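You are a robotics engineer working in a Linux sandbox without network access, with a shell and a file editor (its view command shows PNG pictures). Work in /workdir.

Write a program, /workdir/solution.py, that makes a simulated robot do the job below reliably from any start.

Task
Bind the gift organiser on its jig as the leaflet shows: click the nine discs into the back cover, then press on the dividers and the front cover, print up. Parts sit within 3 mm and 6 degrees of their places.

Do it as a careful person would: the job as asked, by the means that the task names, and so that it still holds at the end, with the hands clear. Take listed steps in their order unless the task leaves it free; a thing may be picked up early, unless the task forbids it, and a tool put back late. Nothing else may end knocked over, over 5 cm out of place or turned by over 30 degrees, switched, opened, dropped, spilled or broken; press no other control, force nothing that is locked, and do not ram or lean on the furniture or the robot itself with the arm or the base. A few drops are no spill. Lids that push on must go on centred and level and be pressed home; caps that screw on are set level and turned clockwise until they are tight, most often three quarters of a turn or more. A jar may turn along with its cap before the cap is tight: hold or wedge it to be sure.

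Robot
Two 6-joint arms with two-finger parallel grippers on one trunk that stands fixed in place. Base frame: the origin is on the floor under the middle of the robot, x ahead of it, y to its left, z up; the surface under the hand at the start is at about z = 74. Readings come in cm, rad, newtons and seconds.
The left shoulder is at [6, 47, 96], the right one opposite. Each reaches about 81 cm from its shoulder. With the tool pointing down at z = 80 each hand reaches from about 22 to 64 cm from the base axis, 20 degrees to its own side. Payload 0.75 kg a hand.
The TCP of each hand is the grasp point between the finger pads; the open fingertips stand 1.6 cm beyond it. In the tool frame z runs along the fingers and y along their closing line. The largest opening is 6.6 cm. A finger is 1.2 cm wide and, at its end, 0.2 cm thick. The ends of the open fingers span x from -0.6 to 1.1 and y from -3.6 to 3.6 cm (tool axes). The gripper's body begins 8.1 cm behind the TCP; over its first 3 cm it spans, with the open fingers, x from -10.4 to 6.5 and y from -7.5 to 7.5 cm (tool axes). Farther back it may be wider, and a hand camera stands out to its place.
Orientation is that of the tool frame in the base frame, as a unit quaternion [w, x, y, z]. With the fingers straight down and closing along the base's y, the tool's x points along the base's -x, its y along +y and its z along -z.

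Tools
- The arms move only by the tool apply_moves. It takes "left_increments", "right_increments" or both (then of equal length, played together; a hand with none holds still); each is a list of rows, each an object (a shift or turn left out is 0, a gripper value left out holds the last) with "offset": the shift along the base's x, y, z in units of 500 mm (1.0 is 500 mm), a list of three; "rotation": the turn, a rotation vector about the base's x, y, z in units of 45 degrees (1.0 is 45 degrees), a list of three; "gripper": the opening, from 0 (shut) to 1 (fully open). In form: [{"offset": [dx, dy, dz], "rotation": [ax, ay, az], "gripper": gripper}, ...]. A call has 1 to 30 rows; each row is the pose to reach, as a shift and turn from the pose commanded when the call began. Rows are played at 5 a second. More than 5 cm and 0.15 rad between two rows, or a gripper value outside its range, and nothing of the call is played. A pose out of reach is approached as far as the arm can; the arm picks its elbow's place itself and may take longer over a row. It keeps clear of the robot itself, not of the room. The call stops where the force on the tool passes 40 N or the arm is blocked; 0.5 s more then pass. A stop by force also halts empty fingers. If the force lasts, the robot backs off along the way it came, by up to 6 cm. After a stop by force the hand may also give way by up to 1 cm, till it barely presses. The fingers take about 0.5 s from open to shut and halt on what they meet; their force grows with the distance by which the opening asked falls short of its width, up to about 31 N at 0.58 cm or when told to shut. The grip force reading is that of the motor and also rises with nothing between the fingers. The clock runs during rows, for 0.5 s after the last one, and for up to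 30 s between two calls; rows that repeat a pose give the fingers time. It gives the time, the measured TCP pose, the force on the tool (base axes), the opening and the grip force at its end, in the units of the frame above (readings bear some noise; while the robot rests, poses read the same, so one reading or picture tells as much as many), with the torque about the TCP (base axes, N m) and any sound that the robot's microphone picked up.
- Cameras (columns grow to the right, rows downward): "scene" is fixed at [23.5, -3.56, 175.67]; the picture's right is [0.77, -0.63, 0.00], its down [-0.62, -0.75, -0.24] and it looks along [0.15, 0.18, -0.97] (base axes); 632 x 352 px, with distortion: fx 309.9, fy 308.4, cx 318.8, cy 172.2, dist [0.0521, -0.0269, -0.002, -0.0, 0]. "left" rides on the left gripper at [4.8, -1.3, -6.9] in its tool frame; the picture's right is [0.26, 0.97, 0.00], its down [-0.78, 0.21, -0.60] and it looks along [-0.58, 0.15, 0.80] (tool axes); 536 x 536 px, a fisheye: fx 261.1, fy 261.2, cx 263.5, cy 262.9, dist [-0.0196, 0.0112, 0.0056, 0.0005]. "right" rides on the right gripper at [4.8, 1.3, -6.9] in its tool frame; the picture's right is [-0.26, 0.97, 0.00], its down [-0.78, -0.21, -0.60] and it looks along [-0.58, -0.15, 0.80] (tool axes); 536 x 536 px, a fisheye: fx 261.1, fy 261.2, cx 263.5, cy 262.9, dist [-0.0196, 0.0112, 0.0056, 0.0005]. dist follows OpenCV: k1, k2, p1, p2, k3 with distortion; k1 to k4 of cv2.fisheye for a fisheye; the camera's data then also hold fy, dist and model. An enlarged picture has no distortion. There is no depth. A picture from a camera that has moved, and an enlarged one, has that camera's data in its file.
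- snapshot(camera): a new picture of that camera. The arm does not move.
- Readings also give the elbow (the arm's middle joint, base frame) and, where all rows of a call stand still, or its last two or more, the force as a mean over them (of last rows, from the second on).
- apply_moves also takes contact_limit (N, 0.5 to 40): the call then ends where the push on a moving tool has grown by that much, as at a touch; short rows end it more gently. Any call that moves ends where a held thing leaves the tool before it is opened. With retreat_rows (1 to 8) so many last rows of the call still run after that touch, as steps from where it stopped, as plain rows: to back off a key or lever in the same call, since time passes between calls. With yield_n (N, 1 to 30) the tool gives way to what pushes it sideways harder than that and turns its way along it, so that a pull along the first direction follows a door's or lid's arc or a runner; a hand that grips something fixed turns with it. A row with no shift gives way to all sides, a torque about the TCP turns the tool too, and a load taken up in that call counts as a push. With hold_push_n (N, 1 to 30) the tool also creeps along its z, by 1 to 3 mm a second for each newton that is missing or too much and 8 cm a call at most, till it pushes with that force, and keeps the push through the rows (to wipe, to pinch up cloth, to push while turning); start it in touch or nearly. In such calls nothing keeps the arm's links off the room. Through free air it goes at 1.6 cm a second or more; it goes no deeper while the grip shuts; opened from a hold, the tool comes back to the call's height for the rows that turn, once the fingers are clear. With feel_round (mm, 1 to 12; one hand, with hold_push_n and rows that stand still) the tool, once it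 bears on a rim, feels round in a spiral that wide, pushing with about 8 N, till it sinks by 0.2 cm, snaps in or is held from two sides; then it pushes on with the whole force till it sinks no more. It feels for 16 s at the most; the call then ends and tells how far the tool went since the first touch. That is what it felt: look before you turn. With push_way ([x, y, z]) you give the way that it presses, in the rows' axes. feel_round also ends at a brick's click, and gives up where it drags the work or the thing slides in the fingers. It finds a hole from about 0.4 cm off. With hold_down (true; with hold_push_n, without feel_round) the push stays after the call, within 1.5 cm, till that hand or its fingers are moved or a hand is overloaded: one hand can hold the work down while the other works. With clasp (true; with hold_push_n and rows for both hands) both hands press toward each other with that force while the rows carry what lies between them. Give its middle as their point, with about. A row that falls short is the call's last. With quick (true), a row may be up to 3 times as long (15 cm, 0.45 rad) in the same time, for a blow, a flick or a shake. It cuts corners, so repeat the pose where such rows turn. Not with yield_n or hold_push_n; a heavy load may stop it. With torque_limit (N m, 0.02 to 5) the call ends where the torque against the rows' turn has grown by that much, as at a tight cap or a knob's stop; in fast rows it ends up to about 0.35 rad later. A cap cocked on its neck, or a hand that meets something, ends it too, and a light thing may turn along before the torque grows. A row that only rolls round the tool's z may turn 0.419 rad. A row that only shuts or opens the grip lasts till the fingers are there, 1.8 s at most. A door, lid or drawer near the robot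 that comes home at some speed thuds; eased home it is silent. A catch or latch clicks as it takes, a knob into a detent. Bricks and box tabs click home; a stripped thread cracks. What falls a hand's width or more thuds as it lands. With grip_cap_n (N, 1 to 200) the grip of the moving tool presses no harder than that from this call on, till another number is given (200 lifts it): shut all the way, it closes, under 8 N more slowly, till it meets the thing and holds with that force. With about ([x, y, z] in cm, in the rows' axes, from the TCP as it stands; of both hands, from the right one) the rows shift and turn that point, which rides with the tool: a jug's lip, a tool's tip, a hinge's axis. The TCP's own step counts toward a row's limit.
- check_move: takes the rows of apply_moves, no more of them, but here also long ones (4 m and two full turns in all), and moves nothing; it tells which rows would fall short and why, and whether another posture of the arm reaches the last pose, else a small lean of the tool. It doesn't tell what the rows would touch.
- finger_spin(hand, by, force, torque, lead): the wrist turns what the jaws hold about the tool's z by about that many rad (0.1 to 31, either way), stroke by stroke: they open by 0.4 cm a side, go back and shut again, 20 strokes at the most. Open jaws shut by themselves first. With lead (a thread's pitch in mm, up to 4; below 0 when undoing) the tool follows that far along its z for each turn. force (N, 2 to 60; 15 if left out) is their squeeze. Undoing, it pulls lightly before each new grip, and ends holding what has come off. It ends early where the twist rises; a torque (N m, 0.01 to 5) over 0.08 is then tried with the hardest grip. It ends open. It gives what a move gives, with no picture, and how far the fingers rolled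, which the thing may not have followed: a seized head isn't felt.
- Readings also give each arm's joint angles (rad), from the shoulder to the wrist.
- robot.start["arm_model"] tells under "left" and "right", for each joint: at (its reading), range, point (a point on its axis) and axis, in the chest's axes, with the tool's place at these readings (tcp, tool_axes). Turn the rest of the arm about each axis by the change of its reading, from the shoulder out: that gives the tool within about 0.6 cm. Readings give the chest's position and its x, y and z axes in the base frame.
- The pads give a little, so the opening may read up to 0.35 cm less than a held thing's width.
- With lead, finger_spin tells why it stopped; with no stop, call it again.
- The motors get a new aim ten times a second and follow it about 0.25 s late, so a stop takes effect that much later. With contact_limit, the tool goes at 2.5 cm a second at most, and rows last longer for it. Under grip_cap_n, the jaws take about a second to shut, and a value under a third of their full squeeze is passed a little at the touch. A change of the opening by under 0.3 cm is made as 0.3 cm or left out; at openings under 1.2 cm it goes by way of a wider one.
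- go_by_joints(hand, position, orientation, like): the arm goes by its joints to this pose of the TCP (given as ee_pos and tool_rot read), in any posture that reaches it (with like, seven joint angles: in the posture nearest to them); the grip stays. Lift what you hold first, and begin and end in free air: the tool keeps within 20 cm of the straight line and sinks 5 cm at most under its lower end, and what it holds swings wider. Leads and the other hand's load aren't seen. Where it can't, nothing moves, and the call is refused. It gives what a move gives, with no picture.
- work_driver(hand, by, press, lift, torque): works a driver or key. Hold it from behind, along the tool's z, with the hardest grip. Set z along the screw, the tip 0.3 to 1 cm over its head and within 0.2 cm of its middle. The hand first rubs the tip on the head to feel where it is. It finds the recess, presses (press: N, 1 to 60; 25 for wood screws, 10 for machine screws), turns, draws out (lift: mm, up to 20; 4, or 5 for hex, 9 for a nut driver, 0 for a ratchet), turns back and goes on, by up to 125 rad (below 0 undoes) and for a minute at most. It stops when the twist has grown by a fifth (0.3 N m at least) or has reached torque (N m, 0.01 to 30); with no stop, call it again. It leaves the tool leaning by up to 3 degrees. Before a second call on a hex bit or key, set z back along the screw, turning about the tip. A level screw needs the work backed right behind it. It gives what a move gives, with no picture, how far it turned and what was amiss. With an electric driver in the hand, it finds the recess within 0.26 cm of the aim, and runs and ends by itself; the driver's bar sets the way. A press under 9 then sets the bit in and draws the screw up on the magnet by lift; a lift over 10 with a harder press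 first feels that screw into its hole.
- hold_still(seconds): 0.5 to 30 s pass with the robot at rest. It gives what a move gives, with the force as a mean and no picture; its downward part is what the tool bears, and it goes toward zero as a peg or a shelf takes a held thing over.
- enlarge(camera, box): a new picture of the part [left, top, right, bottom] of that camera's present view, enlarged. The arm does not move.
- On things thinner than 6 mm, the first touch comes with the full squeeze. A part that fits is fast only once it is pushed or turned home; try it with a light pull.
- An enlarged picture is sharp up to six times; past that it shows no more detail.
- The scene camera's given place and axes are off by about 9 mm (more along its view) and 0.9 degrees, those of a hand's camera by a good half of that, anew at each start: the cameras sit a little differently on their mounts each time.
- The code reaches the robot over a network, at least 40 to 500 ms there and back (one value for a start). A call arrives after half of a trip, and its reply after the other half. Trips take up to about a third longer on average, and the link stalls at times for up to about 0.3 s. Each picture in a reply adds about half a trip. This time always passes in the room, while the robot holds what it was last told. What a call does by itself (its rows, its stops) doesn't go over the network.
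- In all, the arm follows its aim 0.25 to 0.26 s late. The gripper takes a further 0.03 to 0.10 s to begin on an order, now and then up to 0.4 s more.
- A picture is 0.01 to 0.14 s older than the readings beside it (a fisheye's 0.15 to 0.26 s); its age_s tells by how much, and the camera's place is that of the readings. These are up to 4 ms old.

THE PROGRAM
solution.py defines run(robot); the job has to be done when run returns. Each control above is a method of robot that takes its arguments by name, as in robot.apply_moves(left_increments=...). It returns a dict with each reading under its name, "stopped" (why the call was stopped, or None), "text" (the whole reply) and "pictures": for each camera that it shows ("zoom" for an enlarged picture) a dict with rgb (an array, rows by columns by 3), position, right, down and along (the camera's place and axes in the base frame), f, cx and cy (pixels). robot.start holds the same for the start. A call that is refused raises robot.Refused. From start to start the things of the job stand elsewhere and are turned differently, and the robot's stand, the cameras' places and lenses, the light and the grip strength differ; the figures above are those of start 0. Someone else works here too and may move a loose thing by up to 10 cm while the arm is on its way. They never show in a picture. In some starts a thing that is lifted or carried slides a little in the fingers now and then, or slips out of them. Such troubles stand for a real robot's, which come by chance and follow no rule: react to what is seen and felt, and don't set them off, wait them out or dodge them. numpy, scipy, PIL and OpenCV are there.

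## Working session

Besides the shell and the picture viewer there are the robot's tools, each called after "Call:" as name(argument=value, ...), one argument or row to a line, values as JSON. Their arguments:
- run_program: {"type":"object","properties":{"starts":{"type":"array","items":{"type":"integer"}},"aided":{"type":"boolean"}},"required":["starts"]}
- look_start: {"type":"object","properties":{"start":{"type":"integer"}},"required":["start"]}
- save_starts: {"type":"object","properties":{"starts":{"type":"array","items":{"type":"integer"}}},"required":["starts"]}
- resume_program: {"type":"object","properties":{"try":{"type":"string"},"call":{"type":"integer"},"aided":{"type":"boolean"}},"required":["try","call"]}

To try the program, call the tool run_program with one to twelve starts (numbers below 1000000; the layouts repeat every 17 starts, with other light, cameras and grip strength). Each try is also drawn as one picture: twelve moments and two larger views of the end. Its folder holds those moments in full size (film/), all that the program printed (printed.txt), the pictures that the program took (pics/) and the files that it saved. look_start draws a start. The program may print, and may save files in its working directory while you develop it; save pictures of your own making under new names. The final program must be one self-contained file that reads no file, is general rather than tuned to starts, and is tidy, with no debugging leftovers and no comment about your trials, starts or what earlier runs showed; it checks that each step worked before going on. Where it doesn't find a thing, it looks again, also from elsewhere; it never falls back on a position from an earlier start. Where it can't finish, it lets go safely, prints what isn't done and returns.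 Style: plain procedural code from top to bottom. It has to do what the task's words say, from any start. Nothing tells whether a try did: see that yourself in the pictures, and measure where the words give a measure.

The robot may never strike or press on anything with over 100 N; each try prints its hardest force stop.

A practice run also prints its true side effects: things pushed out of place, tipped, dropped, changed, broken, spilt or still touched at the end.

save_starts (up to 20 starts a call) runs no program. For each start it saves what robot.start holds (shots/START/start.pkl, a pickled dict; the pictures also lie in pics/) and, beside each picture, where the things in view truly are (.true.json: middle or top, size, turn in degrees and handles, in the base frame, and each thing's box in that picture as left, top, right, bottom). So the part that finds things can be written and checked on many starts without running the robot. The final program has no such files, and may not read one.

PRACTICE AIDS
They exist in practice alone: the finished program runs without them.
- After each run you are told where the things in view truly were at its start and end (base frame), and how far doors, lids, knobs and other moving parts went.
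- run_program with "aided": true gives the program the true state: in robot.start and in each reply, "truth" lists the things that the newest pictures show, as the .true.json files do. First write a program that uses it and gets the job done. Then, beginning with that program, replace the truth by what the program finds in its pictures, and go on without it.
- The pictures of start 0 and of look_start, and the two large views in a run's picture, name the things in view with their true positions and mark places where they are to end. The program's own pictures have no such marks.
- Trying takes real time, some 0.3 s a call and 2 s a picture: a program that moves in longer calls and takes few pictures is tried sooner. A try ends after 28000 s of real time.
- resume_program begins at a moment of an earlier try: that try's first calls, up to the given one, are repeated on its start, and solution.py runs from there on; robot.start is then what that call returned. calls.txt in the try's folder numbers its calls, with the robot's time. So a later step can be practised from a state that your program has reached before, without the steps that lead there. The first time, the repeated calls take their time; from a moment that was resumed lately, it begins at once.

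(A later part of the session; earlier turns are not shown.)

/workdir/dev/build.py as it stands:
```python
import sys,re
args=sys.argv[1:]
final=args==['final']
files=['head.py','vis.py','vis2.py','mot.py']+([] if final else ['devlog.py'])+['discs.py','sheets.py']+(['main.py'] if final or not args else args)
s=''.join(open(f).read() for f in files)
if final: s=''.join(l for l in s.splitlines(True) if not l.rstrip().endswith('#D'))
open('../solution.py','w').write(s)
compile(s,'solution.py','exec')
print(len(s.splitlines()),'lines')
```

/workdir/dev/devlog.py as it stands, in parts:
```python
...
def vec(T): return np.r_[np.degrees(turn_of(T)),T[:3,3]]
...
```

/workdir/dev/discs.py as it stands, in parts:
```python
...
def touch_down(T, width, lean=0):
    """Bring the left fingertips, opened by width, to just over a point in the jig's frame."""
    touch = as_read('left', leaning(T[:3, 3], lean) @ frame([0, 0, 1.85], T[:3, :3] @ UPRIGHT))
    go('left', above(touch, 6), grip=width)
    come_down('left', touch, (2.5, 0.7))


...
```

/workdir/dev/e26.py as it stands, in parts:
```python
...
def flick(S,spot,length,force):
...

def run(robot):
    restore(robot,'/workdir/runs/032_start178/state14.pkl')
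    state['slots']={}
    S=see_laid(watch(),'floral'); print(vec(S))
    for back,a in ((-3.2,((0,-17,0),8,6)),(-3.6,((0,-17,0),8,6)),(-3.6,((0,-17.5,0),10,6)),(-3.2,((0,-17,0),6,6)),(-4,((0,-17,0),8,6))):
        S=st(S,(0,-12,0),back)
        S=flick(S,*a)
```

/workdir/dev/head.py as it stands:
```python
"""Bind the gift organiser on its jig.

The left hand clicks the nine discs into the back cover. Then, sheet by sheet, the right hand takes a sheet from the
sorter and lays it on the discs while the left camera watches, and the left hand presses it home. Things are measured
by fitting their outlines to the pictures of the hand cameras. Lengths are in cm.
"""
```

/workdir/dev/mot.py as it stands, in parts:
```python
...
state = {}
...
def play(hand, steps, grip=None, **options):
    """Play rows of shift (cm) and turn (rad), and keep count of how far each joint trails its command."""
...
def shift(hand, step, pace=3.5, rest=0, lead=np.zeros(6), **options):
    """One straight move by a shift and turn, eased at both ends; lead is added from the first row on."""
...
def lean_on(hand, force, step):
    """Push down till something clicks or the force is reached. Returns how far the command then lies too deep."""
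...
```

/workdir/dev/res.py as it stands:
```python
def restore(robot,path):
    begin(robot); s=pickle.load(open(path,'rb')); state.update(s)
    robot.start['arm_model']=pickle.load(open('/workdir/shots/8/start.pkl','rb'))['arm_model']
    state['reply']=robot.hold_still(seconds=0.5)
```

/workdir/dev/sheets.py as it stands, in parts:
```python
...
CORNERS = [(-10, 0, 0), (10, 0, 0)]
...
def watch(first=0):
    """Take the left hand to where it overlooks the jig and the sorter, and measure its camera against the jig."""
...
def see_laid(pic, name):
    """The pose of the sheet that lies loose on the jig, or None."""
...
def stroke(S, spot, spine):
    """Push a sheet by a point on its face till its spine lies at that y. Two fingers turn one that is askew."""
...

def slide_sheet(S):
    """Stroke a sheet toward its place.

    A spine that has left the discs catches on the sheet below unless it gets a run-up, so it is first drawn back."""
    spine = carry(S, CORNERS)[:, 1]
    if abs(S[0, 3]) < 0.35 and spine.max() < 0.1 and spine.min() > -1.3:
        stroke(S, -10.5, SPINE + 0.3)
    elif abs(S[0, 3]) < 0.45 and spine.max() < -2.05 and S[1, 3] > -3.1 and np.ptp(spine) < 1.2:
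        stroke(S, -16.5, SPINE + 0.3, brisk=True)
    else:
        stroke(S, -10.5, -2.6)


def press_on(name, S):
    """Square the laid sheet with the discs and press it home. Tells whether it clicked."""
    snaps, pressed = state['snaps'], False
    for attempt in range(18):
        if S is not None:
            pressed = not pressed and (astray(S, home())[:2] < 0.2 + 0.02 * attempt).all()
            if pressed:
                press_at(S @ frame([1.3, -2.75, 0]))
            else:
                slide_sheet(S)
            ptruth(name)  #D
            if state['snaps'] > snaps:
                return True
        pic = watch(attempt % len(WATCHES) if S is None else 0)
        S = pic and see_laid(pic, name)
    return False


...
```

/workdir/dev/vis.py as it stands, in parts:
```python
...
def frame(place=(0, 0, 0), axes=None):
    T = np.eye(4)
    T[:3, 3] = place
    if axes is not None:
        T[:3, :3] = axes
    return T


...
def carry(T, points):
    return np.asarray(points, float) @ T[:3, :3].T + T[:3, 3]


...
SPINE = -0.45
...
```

```bash
cd /workdir/dev && cat mot.py && cat discs.py
```

```text
# ---------------------------------------------------------------- moving the arms

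HANDS = ('left', 'right')
DOWN = np.diag([-1.0, 1.0, -1.0])
JOINTS = [0, 1, 3, 4, 5, 6]
SLACK = np.array([0.001, 0.017, 0.005, 0.001, 0.002, 0.0015])
CREEP_TIME = 20
state = {}


def tool(hand):
    """The tool's pose as the arm reads it."""
    return tool_frame(state['reply'], hand)


def joints(hand):
    return np.array(state['reply'][hand + '_joint angles'])[JOINTS]


def push(hand):
    """The upward force on the tool."""
    return state['reply'][hand + '_contact_force'][2]


def opening(hand):
    return state['reply'][hand + '_width']


def jacobian(hand):
    arm = state['robot'].start['arm_model'][hand]
    T, points, axes = np.eye(4), [], []
    for j, angle in zip(JOINTS, joints(hand)):
        point, axis = np.array(arm['point'][j]), np.array(arm['axis'][j])
        points.append(carry(T, point))
        axes.append(T[:3, :3] @ axis)
        T = T @ frame(point, turn(axis * (angle - arm['at'][j]))) @ frame(-point)
    return np.vstack([np.cross(axes, carry(T, arm['tcp']) - np.array(points)).T, np.array(axes).T])


def gap(T, goal):
    """The shift and turn that lead from T to goal."""
    return np.r_[goal[:3, 3] - T[:3, 3], turn_of(goal[:3, :3] @ T[:3, :3].T)]


def play(hand, steps, grip=None, **options):
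    """Play rows of shift (cm) and turn (rad), and keep count of how far each joint trails its command."""
    rows = [{'offset': (s[:3] / 50).tolist(), 'rotation': (s[3:] / (np.pi / 4)).tolist()} for s in np.array(steps, float)]
    if grip is not None:
        for row, width in zip(rows, np.atleast_1d(grip)):
            row['gripper'] = float(np.clip(width / 6.6, 0, 1))
    before, J = joints(hand), jacobian(hand)
    reply = state['robot'].apply_moves(**{hand + '_increments': rows}, **options)
    idle = HANDS[hand == 'left']
    state['trail'][idle] *= np.exp((state['reply']['clock'] - reply['clock']) / CREEP_TIME)
    state['reply'] = reply
    state['snaps'] += 'snap' in reply['text']
    moved = joints(hand) - before
    early, late = np.linalg.solve(J, steps[-1]), np.linalg.solve(jacobian(hand), steps[-1])
    trail = np.where(np.abs(moved) > 0.006, np.sign(moved) * SLACK, state['trail'][hand] + (early + late) / 2 - moved)
    turned_back = (early * late < 0) & (np.abs(late - early) > 4 * SLACK)
    way_back = np.sign(late) * late ** 2 / np.maximum(2 * np.abs(late - early), 1e-6)
    state['trail'][hand] = np.clip(np.where(turned_back, np.sign(early) * SLACK + way_back, trail), -SLACK, SLACK)
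    if reply['stopped']:
        state['trail'][hand] = np.zeros(6)
    LOG(hand, steps, grip, options, reply, (early + late) / 2, moved)  #D
    return reply


def shift(hand, step, pace=3.5, rest=0, lead=np.zeros(6), **options):
    """One straight move by a shift and turn, eased at both ends; lead is added from the first row on."""
    step = np.r_[step, np.zeros(6 - len(step))]
    n = int(max(1, np.ceil(np.linalg.norm(step[:3]) / pace), np.ceil(np.linalg.norm(step[3:]) / 0.11)))
    if n + rest > 29:
        shift(hand, step / 2, pace, 0, lead, **options)
        return shift(hand, step / 2, pace, rest, **options)
    t = np.arange(0 if lead.any() else 1, n + 1) / n
    t -= 0.25 * np.sin(2 * np.pi * t) / (2 * np.pi)
    return play(hand, lead + np.outer(np.r_[t, np.ones(rest)], step), **options)


def loosen(hand, turns):
    """The extra command that the joints need to come loose from their friction for these turns."""
    return jacobian(hand) @ np.where(turns != 0, np.sign(turns) * SLACK - state['trail'][hand], 0)


def go(hand, goal, rest=1, **options):
    """Move straight to a pose. Joints that are nearly right stay as they are."""
    step = gap(tool(hand), goal)
    J = jacobian(hand)
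    turns = np.linalg.solve(J, step)
    turns[np.abs(turns) * np.maximum(np.linalg.norm(J[:3], axis=0), 10) < 0.08] = 0
    return shift(hand, J @ turns, rest=rest, lead=loosen(hand, turns), **options)


def trim(hand, goal, within, tries=6):
    """Bring the fingertips sideways to a pose with the wrist, whose joints move most finely.

    within: the distances allowed along the tool's x and y."""
    for n in range(tries + 1):
        across = tool(hand)[:3, :2]
        miss = gap(tool(hand), goal)[:3] @ across
        if (np.abs(miss) < within).all() or n == tries:
            return (np.abs(miss) < within).all()
        if np.linalg.norm(miss) > 0.45:
            go(hand, goal, rest=2)
        else:
            turns = np.zeros(6)
            turns[3:5] = 0.8 * np.linalg.solve(across.T @ jacobian(hand)[:3, 3:5], miss)
            turns[np.abs(turns) < 0.0008] = 0
            shift(hand, jacobian(hand) @ turns + loosen(hand, turns), rest=2)


def height_over(hand, goal):
    return tool(hand)[2, 3] - goal[2, 3]


def come_down(hand, goal, heights):
    """Descend toward a pose by stages, each of which puts right what the last one missed. It never turns back up."""
    for height in heights:
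        if height_over(hand, goal) > height + 0.2:
            go(hand, above(goal, height), rest=2, pace=1.2)


def sink(hand, goal, height):
    """Descend a last short way, with the wrist alone keeping the fingertips over the pose."""
    miss, J = gap(tool(hand), above(goal, height)), jacobian(hand)
    turns = np.linalg.solve(J, [0, 0, min(miss[2], -0.1), 0, 0, 0])
    turns[3:5] += 0.8 * np.linalg.solve(J[:2, 3:5], np.clip(miss[:2], -0.4, 0.4))
    shift(hand, J @ turns, pace=0.3, rest=2, lead=loosen(hand, turns))


def lean_on(hand, force, step):
    """Push down till something clicks or the force is reached. Returns how far the command then lies too deep."""
    snaps, aim = state['snaps'], tool(hand)[2, 3]
    for _ in range(14):
        if state['snaps'] > snaps or push(hand) > force:
            break
        if shift(hand, [0, 0, -step], pace=0.25, rest=2)['stopped']:
            return 0
        aim -= step
    return tool(hand)[2, 3] - aim


def set_grip(hand, width):
    play(hand, np.zeros((2, 6)), grip=width)


# ---------------------------------------------------------------- looking

def look(hand):
    """A picture from a hand's camera, and the transform from the world to that camera's true axes."""
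    pic = state['robot'].snapshot(camera=hand)['pictures'][hand]
    read = camera_frame(pic) @ state['nominal'][hand]
    return pic, state['mount'][hand] @ inv(frame(read[:3, 3], state['skew'][hand] @ read[:3, :3]))


def as_read(hand, T):
    """What the arm has to read for the tool to be truly at T."""
    return frame(T[:3, 3], state['skew'][hand].T @ T[:3, :3])


def truly(hand):
    T = tool(hand)
    return frame(T[:3, 3], state['skew'][hand] @ T[:3, :3])


def above(T, height):
    return frame([0, 0, height]) @ T


def begin(robot):
    state.update(robot=robot, reply=robot.start, snaps=0, trail={h: np.zeros(6) for h in HANDS},
                 skew={h: np.eye(3) for h in HANDS}, nominal={}, mount={}, clear={h: 0 for h in HANDS},
                 full=list(range(9)), seated=[], bound=[], sorter=None, slots={}, offset=np.zeros(3),
                 watched=np.eye(4))


# ---------------------------------------------------------------- finding the jig and the holder

UPRIGHT = rz(-90) @ DOWN
LOOKOUTS = [(42, 20, 102), (42, 34, 102), (50, 26, 100), (34, 26, 102)]


def calibrate(hand):
    """Learn from its open fingers where a hand's camera sits. Tells how clearly they showed at best."""
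    pic = state['robot'].snapshot(camera=hand)['pictures'][hand]
    nominal = state['nominal'].setdefault(hand, inv(camera_frame(pic)) @ tool(hand))
    mount, clear = fit_fingers(pic, nominal, opening(hand))
    P('mount', hand, vec(inv(nominal) @ mount), clear)  #D
    if clear >= state['clear'][hand]:
        state['mount'][hand], state['clear'][hand] = mount, clear
    return state['clear'][hand]


def eye_of(C):
    return inv(C)[:3, 3]


def see_jig(reach=0.6, yaws=(0,)):
    """Measure the jig with the left camera. Its axes tell how the hand is truly turned.

    Returns the picture, or None where the jig didn't show clearly."""
    pic, C = look('left')
    J = state['jig']

    def model(T):
        return jig_outline(eye_of(C @ T), state['seated'], not state['bound'])

    shifts = lattice(span(reach, 0.2), span(reach, 0.2), span(0.5, 0.5))
    found = [best_shift(pic, C @ J @ frame(axes=rz(a)), model(J), shifts) + (a,) for a in yaws]
    step, _, yaw = max(found, key=lambda f: f[1])
    T, on = fit_outline([(pic, C)], model, J, [2, 2, 3, 2, 2, 2], [5, 3, 2, 2], start=J @ frame(axes=rz(yaw)) @ frame(step))
    P('jig', vec(T), on.mean(), on.sum())  #D
    save('jig', (pic, C @ T, list(state['seated']), on, state['mount']['left']))  #D
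    if on.mean() < (0.22 if holds_disc() else 0.5):
        return None
    E, p = T[:3, :3].T, tool('left')[:3, 3]
    state['skew']['left'] = E @ state['skew']['left']
    state['jig'] = frame(p + E @ (T[:3, 3] - p))
    P('    =>', state['jig'][:3, 3], 'skew', np.degrees(turn_of(state['skew']['left'])))  #D
    return pic


def find_jig():
    for place in LOOKOUTS:
        go('left', frame(place, UPRIGHT))
        calibrate('left')
        J, match = search_table(*look('left'), JIG_PATTERN, 76.6, 0)
        if match > 0.35:
            go('left', frame(J[:3, 3] + [0, -3, 13], UPRIGHT))
            clear = calibrate('left')
            J, match = search_table(*look('left'), JIG_PATTERN, 76.6, 0)
            state['jig'] = frame(J[:3, 3])
            P('search', vec(J), match)  #D
            if clear > 0.6 and see_jig(1.2, span(8, 2)) and see_jig():
                return True
    return False


def see_holder(reach):
    """Measure the holder with the left camera. Tells whether it showed within reach of where it was."""
    pic, C = look('left')
    H = frame(np.r_[state['holder'][:2, 3], state['jig'][2, 3] - 0.97], state['holder'][:3, :3])

    def model(T):
        return holder_outline(eye_of(C @ T), state['full'])

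    shifts = lattice(span(reach, 0.15), span(reach, 0.15), [0])
    found = [best_shift(pic, C @ H @ frame(axes=rz(a)), model(H), shifts) + (a,) for a in span(4, 2)]
    step, _, yaw = max(found, key=lambda f: f[1])
    start = H @ frame(axes=rz(yaw)) @ frame(step)
    outline = model(start)
    T, on = fit_outline([(pic, C)], outline, H, [0.7, 0.7, 4, 2, 2, 0.3], [6, 4, 3, 2], start=start)
    points = outline[:, :3]
    shown = in_view(pic, pixels(pic, carry(C @ T, points)))
    rim = shown & ((np.abs(points[:, 0]) > 9.9) | (np.abs(points[:, 1]) > 7.9))
    P('holder', vec(T), on[0, shown].mean(), on[0, rim].mean(), shown.mean())  #D
    save('holder', (pic, C @ T, list(state['full']), on))  #D
    if shown.mean() < 0.2 or on[0, shown].mean() < 0.4 or on[0, rim].sum() < 0.35 * rim.sum():
        return False
    state['holder'] = frame(T[:3, 3], rz(np.degrees(turn_of(T)[2])))
    return True


def find_holder():
    for place in LOOKOUTS[1:] + LOOKOUTS[:1]:
        go('left', as_read('left', frame(place, UPRIGHT)))
        H, match = search_table(*look('left'), HOLDER_PATTERN, 75.6, state['jig'][1, 3] + 9)
        P('search', vec(H), match)  #D
        if match > 0.35:
            state['holder'] = H
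            go('left', as_read('left', H @ frame([0, 0, 14], UPRIGHT)))
            if see_holder(2.1):
                return True
    return False


# ---------------------------------------------------------------- the discs

GRASP = frame([0, -0.15, 1.8], UPRIGHT)
SHOULDER = np.array([6, 47])


def leaning(place, least=0):
    """A place in the jig's frame, as a pose for the left hand. At far places it leans, which keeps the elbow bent."""
    place = carry(state['jig'], place)
    return frame(place, rx(-np.clip(3.5 * (np.linalg.norm(place[:2] - SHOULDER) - 54), least, 30)))


def holds_disc():
    return 0.35 < opening('left') < 0.85


def take_disc():
    """Lift the next disc out of the holder. Tells whether the hand then holds it."""
    def goal():
        return as_read('left', state['holder'] @ frame(SEATS[seat]) @ GRASP)

    seat = state['full'][0]
    go('left', above(goal(), 5), grip=2.2)
    seen = see_holder(0.9)
    if seen:
        come_down('left', goal(), (3.2, 1.9))
        seen = see_holder(0.3)
    if not seen:
        shift('left', [0, 0, 6])
        find_holder()
        return False
    trim('left', above(goal(), height_over('left', goal())), (0.2, 0.2))
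    come_down('left', goal(), (0.7, 0))
    trim('left', above(goal(), height_over('left', goal())), (0.15, 0.1))
    P('grasp', vec(inv(goal()) @ tool('left')))  #D
    set_grip('left', 0)
    for height, pace in ((2.5, 0.8), (6, 3.5)):
        if not holds_disc():
            set_grip('left', 2.2)
        go('left', above(goal(), height), pace=pace, rest=0)
    state['full'].remove(seat)
    if not holds_disc():
        state['full'].append(seat)
    return holds_disc()


def held_disc(pic):
    """Where the disc is between the fingers, in the tool's axes."""
    mount, guess = state['mount']['left'], inv(GRASP)

    def model(T):
        outline = disc_outline(np.zeros(3), eye_of(mount @ T), -RADIUS, 0.07)
        return outline[(outline[:, 1] > 0.9) | ((outline[:, 1] < 0) & (np.abs(outline[:, 6]) < 0.6))]

    step, _ = best_shift(pic, mount @ guess, model(guess), lattice(span(0.1, 0.05), span(0.8, 0.1), span(0.8, 0.2)))
    T, on = fit_outline([(pic, mount)], model, guess, [0.1, 0.3, 0.3, 0.05, 0.4, 0.3], [4, 3, 2], start=guess @ frame(step))
    P('held', vec(inv(guess) @ T), on.mean())  #D
    save('held', (pic, mount @ T, on))  #D
    return frame(T[:3, 3], guess[:3, :3])


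def hover_disc(k):
    """Bring the held disc right over pocket k. Returns what the arm has to read with it seated, or None."""
    goal = as_read('left', leaning(POCKETS[k]) @ GRASP)
    go('left', above(goal, 5))
    come_down('left', goal, (3.6, 2.7))
    for _ in range(4):
        pic = holds_disc() and (see_jig() or see_jig(1.2, span(4, 2)))
        if not pic:
            return None
        goal = as_read('left', leaning(POCKETS[k]) @ inv(held_disc(pic)))
        P('hover', gap(goal, tool('left'))[:3])  #D
        if (np.abs(gap(tool('left'), goal)[:3]) < (0.1, 0.25, 1.85)).all():
            break
        come_down('left', goal, (1.6,))
        trim('left', above(goal, height_over('left', goal)), (0.12, 0.04))
    return goal


def seat_disc(k):
    """Lower the held disc into pocket k and press till it clicks. A disc that misses is lifted and tried again."""
    snaps = state['snaps']
    for _ in range(7):
        goal = hover_disc(k)
        if not holds_disc():
            return False
        if goal is None:
            find_jig_again()
            continue
        sink('left', goal, 1.0)
        sink('left', goal, 0.4)
        P('at', gap(goal, tool('left'))[:3])  #D
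        surplus = 0
        for force in (10, 33):
            if state['snaps'] == snaps and (push('left') <= 10 or height_over('left', goal) < 0.6):
                surplus += lean_on('left', force, 0.35)
        if state['snaps'] == snaps and height_over('left', goal) >= 0.6:
            go('left', above(goal, 4), pace=0.8, rest=0)
            continue
        shift('left', [0, 0, surplus + 0.3], pace=0.6, rest=1)
        P('end', gap(goal, tool('left'))[:3])  #D
        set_grip('left', 1.9)
        go('left', above(goal, 2.5), pace=0.8, rest=0)
        go('left', above(goal, 5), rest=0)
        if state['snaps'] == snaps:
            press_at(frame(POCKETS[k] + [0, 0, RADIUS]))
        return state['snaps'] > snaps
    return False


def find_jig_again():
    """Measure the jig afresh from over its middle."""
    go('left', above(tool('left'), 5))
    go('left', as_read('left', state['jig'] @ frame([0, -3, 13], UPRIGHT)))
    see_jig(1.2, span(8, 2))


def touch_down(T, width, lean=0):
    """Bring the left fingertips, opened by width, to just over a point in the jig's frame."""
    touch = as_read('left', leaning(T[:3, 3], lean) @ frame([0, 0, 1.85], T[:3, :3] @ UPRIGHT))
    go('left', above(touch, 6), grip=width)
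    come_down('left', touch, (2.5, 0.7))


def press_at(T):
    """Press on a point in the jig's frame with the shut left fingers till something clicks."""
    touch_down(T, 0)
    shift('left', [0, 0, lean_on('left', 33, 0.45) + 6], pace=2)


def bind_discs():
    """Click a disc into each pocket. Tells whether all nine are in."""
    for _ in range(18):
        k = len(state['seated'])
        if k == len(POCKETS) or not state['full']:
            break
        P('=== DISC', k, state['reply']['clock'])  #D
        save_state()  #D
        if take_disc():
            if seat_disc(k):
                state['seated'].append(k)
            elif holds_disc():
                break
    return len(state['seated']) == len(POCKETS)
```

```bash
cd /workdir/dev && grep -n "SPINE\b" vis2.py | head -5 && python3 - <<'E'
s=open('sheets.py').read()
a=s.index('def slide_sheet(S):'); b=s.index('def press_on(')
s=s[:a]+'''def flick(S):
    """Send a sheet between the discs with one quick stroke."""
    spot = (0, -17.5, 0)
    way = (carry(frame([0, SPINE, 0]), spot) - carry(S, spot)) * [1, 1, 0]
    touch_down(S @ frame(spot), 0, 12)
    lean_on('left', 6, 0.25)
    play('left', [np.r_[10 * way / np.linalg.norm(way), 0, 0, 0]] * 2, quick=True)
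    shift('left', [0, -1, 7], pace=1.0)


def slide_sheet(S, run_up):
    """Stroke a sheet toward its place. One that is askew is first drawn back from the discs and squared.

    A spine that has left the discs may catch on the sheet below; a run-up carries it over."""
    spine = carry(S, CORNERS)[:, 1]
    square = abs(S[0, 3]) < 0.38 and np.ptp(spine) < 1.1 and spine.max() < 0.1
    if square and spine.min() > -1.3:
        stroke(S, (0, -10.5, 0), SPINE + 0.3)
    elif square and not run_up:
        stroke(S, (0, -16.5, 0), SPINE + 0.3)
    elif square and -4 < S[1, 3] < -2.4:
        flick(S)
    else:
        stroke(S, (0, -12, 0), -3.6 if run_up else -2.8)


'''+s[b:]
s=s.replace("                slide_sheet(S)\n","                slide_sheet(S, attempt % 8 > 1)\n")
open('sheets.py','w').write(s)
open('e27.py','w').write('''
def run(robot):
    restore(robot,'/workdir/runs/032_start178/state14.pkl')
    state['slots']={}
    S=see_laid(watch(),'floral'); print(vec(S))
    for n in range(12):
        slide_sheet(S,True)
        S=see_laid(watch(),'floral'); print('AFTER',n,vec(S),vec(state['watched'])[3:])
        if S[1,3]>-1.2:
            stroke(S,(0,-12,0),-2.6)
            S=see_laid(watch(),'floral'); print('BACK',n,vec(S),vec(state['watched'])[3:])
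''')
E
python3 build.py res.py e27.py; cat devlog.py
```

```text
1365 lines

import pickle
np.set_printoptions(precision=2, suppress=True, linewidth=170)
LOGF=open('log.txt','w'); NCALL=[0]
def P(*a): print(*a,file=LOGF,flush=True)
CALLS=[]
def LOG(hand,steps,grip,options,r,asked,moved):
    CALLS.append((hand,asked,moved,r[hand+'_contact_force']))
    extra=[l for l in r['text'].split('\n') if not l.startswith(('clock','left','right','chest','truth'))]
    P('  ',r['clock'],hand[0],np.array(steps[-1])[:3],len(steps),'' if grip is None else 'g%.1f'%np.atleast_1d(grip)[-1],options or '','p',np.array(r[hand+'_ee_pos']),'F',r[hand+'_contact_force'],'w',r[hand+'_width'],r[hand+'_gripper_force'],' | '.join(extra)[:300])
def vec(T): return np.r_[np.degrees(turn_of(T)),T[:3,3]]
SAVED={}
def save(name,obj):
    n=SAVED[name]=SAVED.get(name,-1)+1
    strip=lambda o: {k:v for k,v in o.items() if k!='float'} if isinstance(o,dict) else o
    pickle.dump(tuple(map(strip,obj)) if isinstance(obj,tuple) else obj,open('%s%d.pkl'%(name,n),'wb'))
def save_state(name='state'): save(name,{k:v for k,v in state.items() if k not in('robot','reply')})
def truth(pat,r=None):
    r=r or state['robot'].snapshot(camera='scene')
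    return [t for t in r.get('truth',[]) if any(p in t['name'] for p in pat.split('|'))]
def ptruth(pat,r=None):
    if "truth" not in state["robot"].start: return
    for t in truth(pat,r): P('   T',t['name'],t.get('centre'),t.get('yaw'),t.get('tilt'),t.get('foot_top_z'))
def zoom_at(cam,pic,C,p,half):
    u,v=pixels(pic,carry(C,p)); return state['robot'].enlarge(camera=cam,box=[int(u-half),int(v-half),int(u+half),int(v+half)])
```

Call:
resume_program(
  try="032_start178",
  call=554,
)

```text
start 178: the program ran to its end; ended at 1255 s after 305 calls; force stops 0; side effects: none; picture: runs/041_start178/film.png
truly, at the start (base frame, cm): gold binding disc middle [31.9, 38.4, 76.3], turned -85.0 degrees; gold binding disc middle [32.3, 33.2, 76.3], turned -85.0 degrees; gold binding disc middle [32.7, 28.0, 76.3], turned -85.0 degrees; gold binding disc middle [38.8, 39.0, 76.3], turned -85.0 degrees; gold binding disc middle [39.3, 33.8, 76.3], turned -85.0 degrees; gold binding disc middle [39.7, 28.6, 76.3], turned -85.0 degrees; gold binding disc middle [45.8, 39.5, 76.3], turned -85.0 degrees; gold binding disc middle [46.2, 34.4, 76.3], turned -85.0 degrees; gold binding disc middle [46.7, 29.2, 76.3], turned -85.0 degrees; green budget divider middle [39.4, -19.9, 84.7], turned 90.0 degrees; yellow gifts divider middle [39.4, -10.9, 84.7], turned 90.0 degrees; pink cards divider middle [39.4, -22.9, 84.7], turned 90.0 degrees; purple party divider middle [39.4, -13.9, 84.7], turned 90.0 degrees; blue menu divider middle [39.4, -16.9, 84.7], turned 90.0 degrees; floral front cover middle [39.4, -26.0, 84.7], turned -90.0 degrees; red check back cover middle [39.4, 7.8, 76.7], turned -90.0 degrees
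truly, at the end (base frame, cm): gold binding disc middle [44.5, 17.8, 77.2], turned -90.0 degrees; gold binding disc middle [36.9, 17.8, 77.2], turned -90.0 degrees; gold binding disc middle [29.3, 17.8, 77.2], turned -90.0 degrees; gold binding disc middle [47.0, 17.8, 77.2], turned -90.0 degrees; gold binding disc middle [39.4, 17.8, 77.2], turned -90.0 degrees; gold binding disc middle [31.8, 17.8, 77.2], turned -90.0 degrees; gold binding disc middle [49.6, 17.8, 77.2], turned -91.0 degrees; gold binding disc middle [42.0, 17.8, 77.2], turned -89.0 degrees; gold binding disc middle [34.3, 17.8, 77.2], turned -90.0 degrees; green budget divider middle [39.4, 7.8, 76.8], turned -90.0 degrees; yellow gifts divider middle [39.4, 7.8, 77.0], turned -90.0 degrees; pink cards divider middle [39.4, 7.8, 77.2], turned -90.0 degrees; purple party divider middle [39.5, 7.8, 77.4], turned -90.0 degrees; blue menu divider middle [39.5, 7.8, 77.5], turned -90.0 degrees; floral front cover middle [39.3, 7.9, 77.8], turned -91.0 degrees; red check back cover middle [39.4, 7.8, 76.7], turned -90.0 degrees
[-0.93 -0.78  1.13 -0.11 -2.27  1.05]
AFTER 0 [-2.05  0.18  1.31 -0.32 -3.26  1.09] [ 1.09 -0.54 -0.23]
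AFTER 1 [-0.34  0.01 -0.59 -0.01 -0.38  1.23] [ 1.11 -0.5  -0.12]
BACK 1 [-0.33  0.01 -0.41 -0.03 -0.43  1.23] [ 1.12 -0.48 -0.19]
AFTER 2 [-0.31  0.   -0.5  -0.03 -0.39  1.23] [ 1.1  -0.51 -0.15]
BACK 2 [-0.35  0.01 -0.48 -0.05 -0.39  1.23] [ 1.12 -0.52 -0.16]
AFTER 3 [-0.36  0.01 -0.59 -0.03 -0.38  1.23] [ 1.08 -0.5  -0.15]
BACK 3 [-0.32  0.01 -0.61 -0.01 -0.38  1.23] [ 1.13 -0.49 -0.17]
AFTER 4 [-0.37  0.01 -0.5  -0.04 -0.38  1.23] [ 1.1  -0.51 -0.17]
BACK 4 [-0.33  0.01 -0.55 -0.03 -0.38  1.23] [ 1.13 -0.5  -0.16]
AFTER 5 [-0.33  0.01 -0.3  -0.02 -0.38  1.23] [ 1.1  -0.51 -0.15]
BACK 5 [-0.34  0.   -0.5  -0.02 -0.39  1.23] [ 1.07 -0.5  -0.16]
AFTER 6 [-0.33  0.01 -0.44 -0.03 -0.38  1.23] [ 1.11 -0.52 -0.14]
BACK 6 [-0.37  0.   -0.23 -0.04 -0.41  1.23] [ 1.09 -0.5  -0.15]
AFTER 7 [-0.33  0.01 -0.19 -0.03 -0.41  1.23] [ 1.12 -0.51 -0.14]
BACK 7 [-0.31  0.01 -0.45 -0.04 -0.38  1.23] [ 1.13 -0.47 -0.15]
AFTER 8 [-0.34  0.01 -0.14 -0.02 -0.37  1.23] [ 1.12 -0.54 -0.15]
BACK 8 [-0.33  0.   -0.21 -0.02 -0.44  1.23] [ 1.16 -0.52 -0.18]
AFTER 9 [-0.41  0.01 -0.51 -0.03 -0.38  1.23] [ 1.12 -0.5  -0.17]
BACK 9 [-0.3   0.01 -0.6  -0.01 -0.4   1.23] [ 1.11 -0.49 -0.19]
AFTER 10 [-0.35  0.01 -0.53  0.   -0.38  1.23] [ 1.11 -0.52 -0.13]
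BACK 10 [-0.4   0.01 -0.47 -0.03 -0.39  1.23] [ 1.11 -0.52 -0.16]
AFTER 11 [-0.35  0.01 -0.49 -0.04 -0.38  1.23] [ 1.12 -0.54 -0.13]
BACK 11 [-0.34  0.01 -0.45 -0.04 -0.38  1.23] [ 1.12 -0.51 -0.19]
```

```bash
cd /workdir/dev && python3 build.py
```

```text
1405 lines
```

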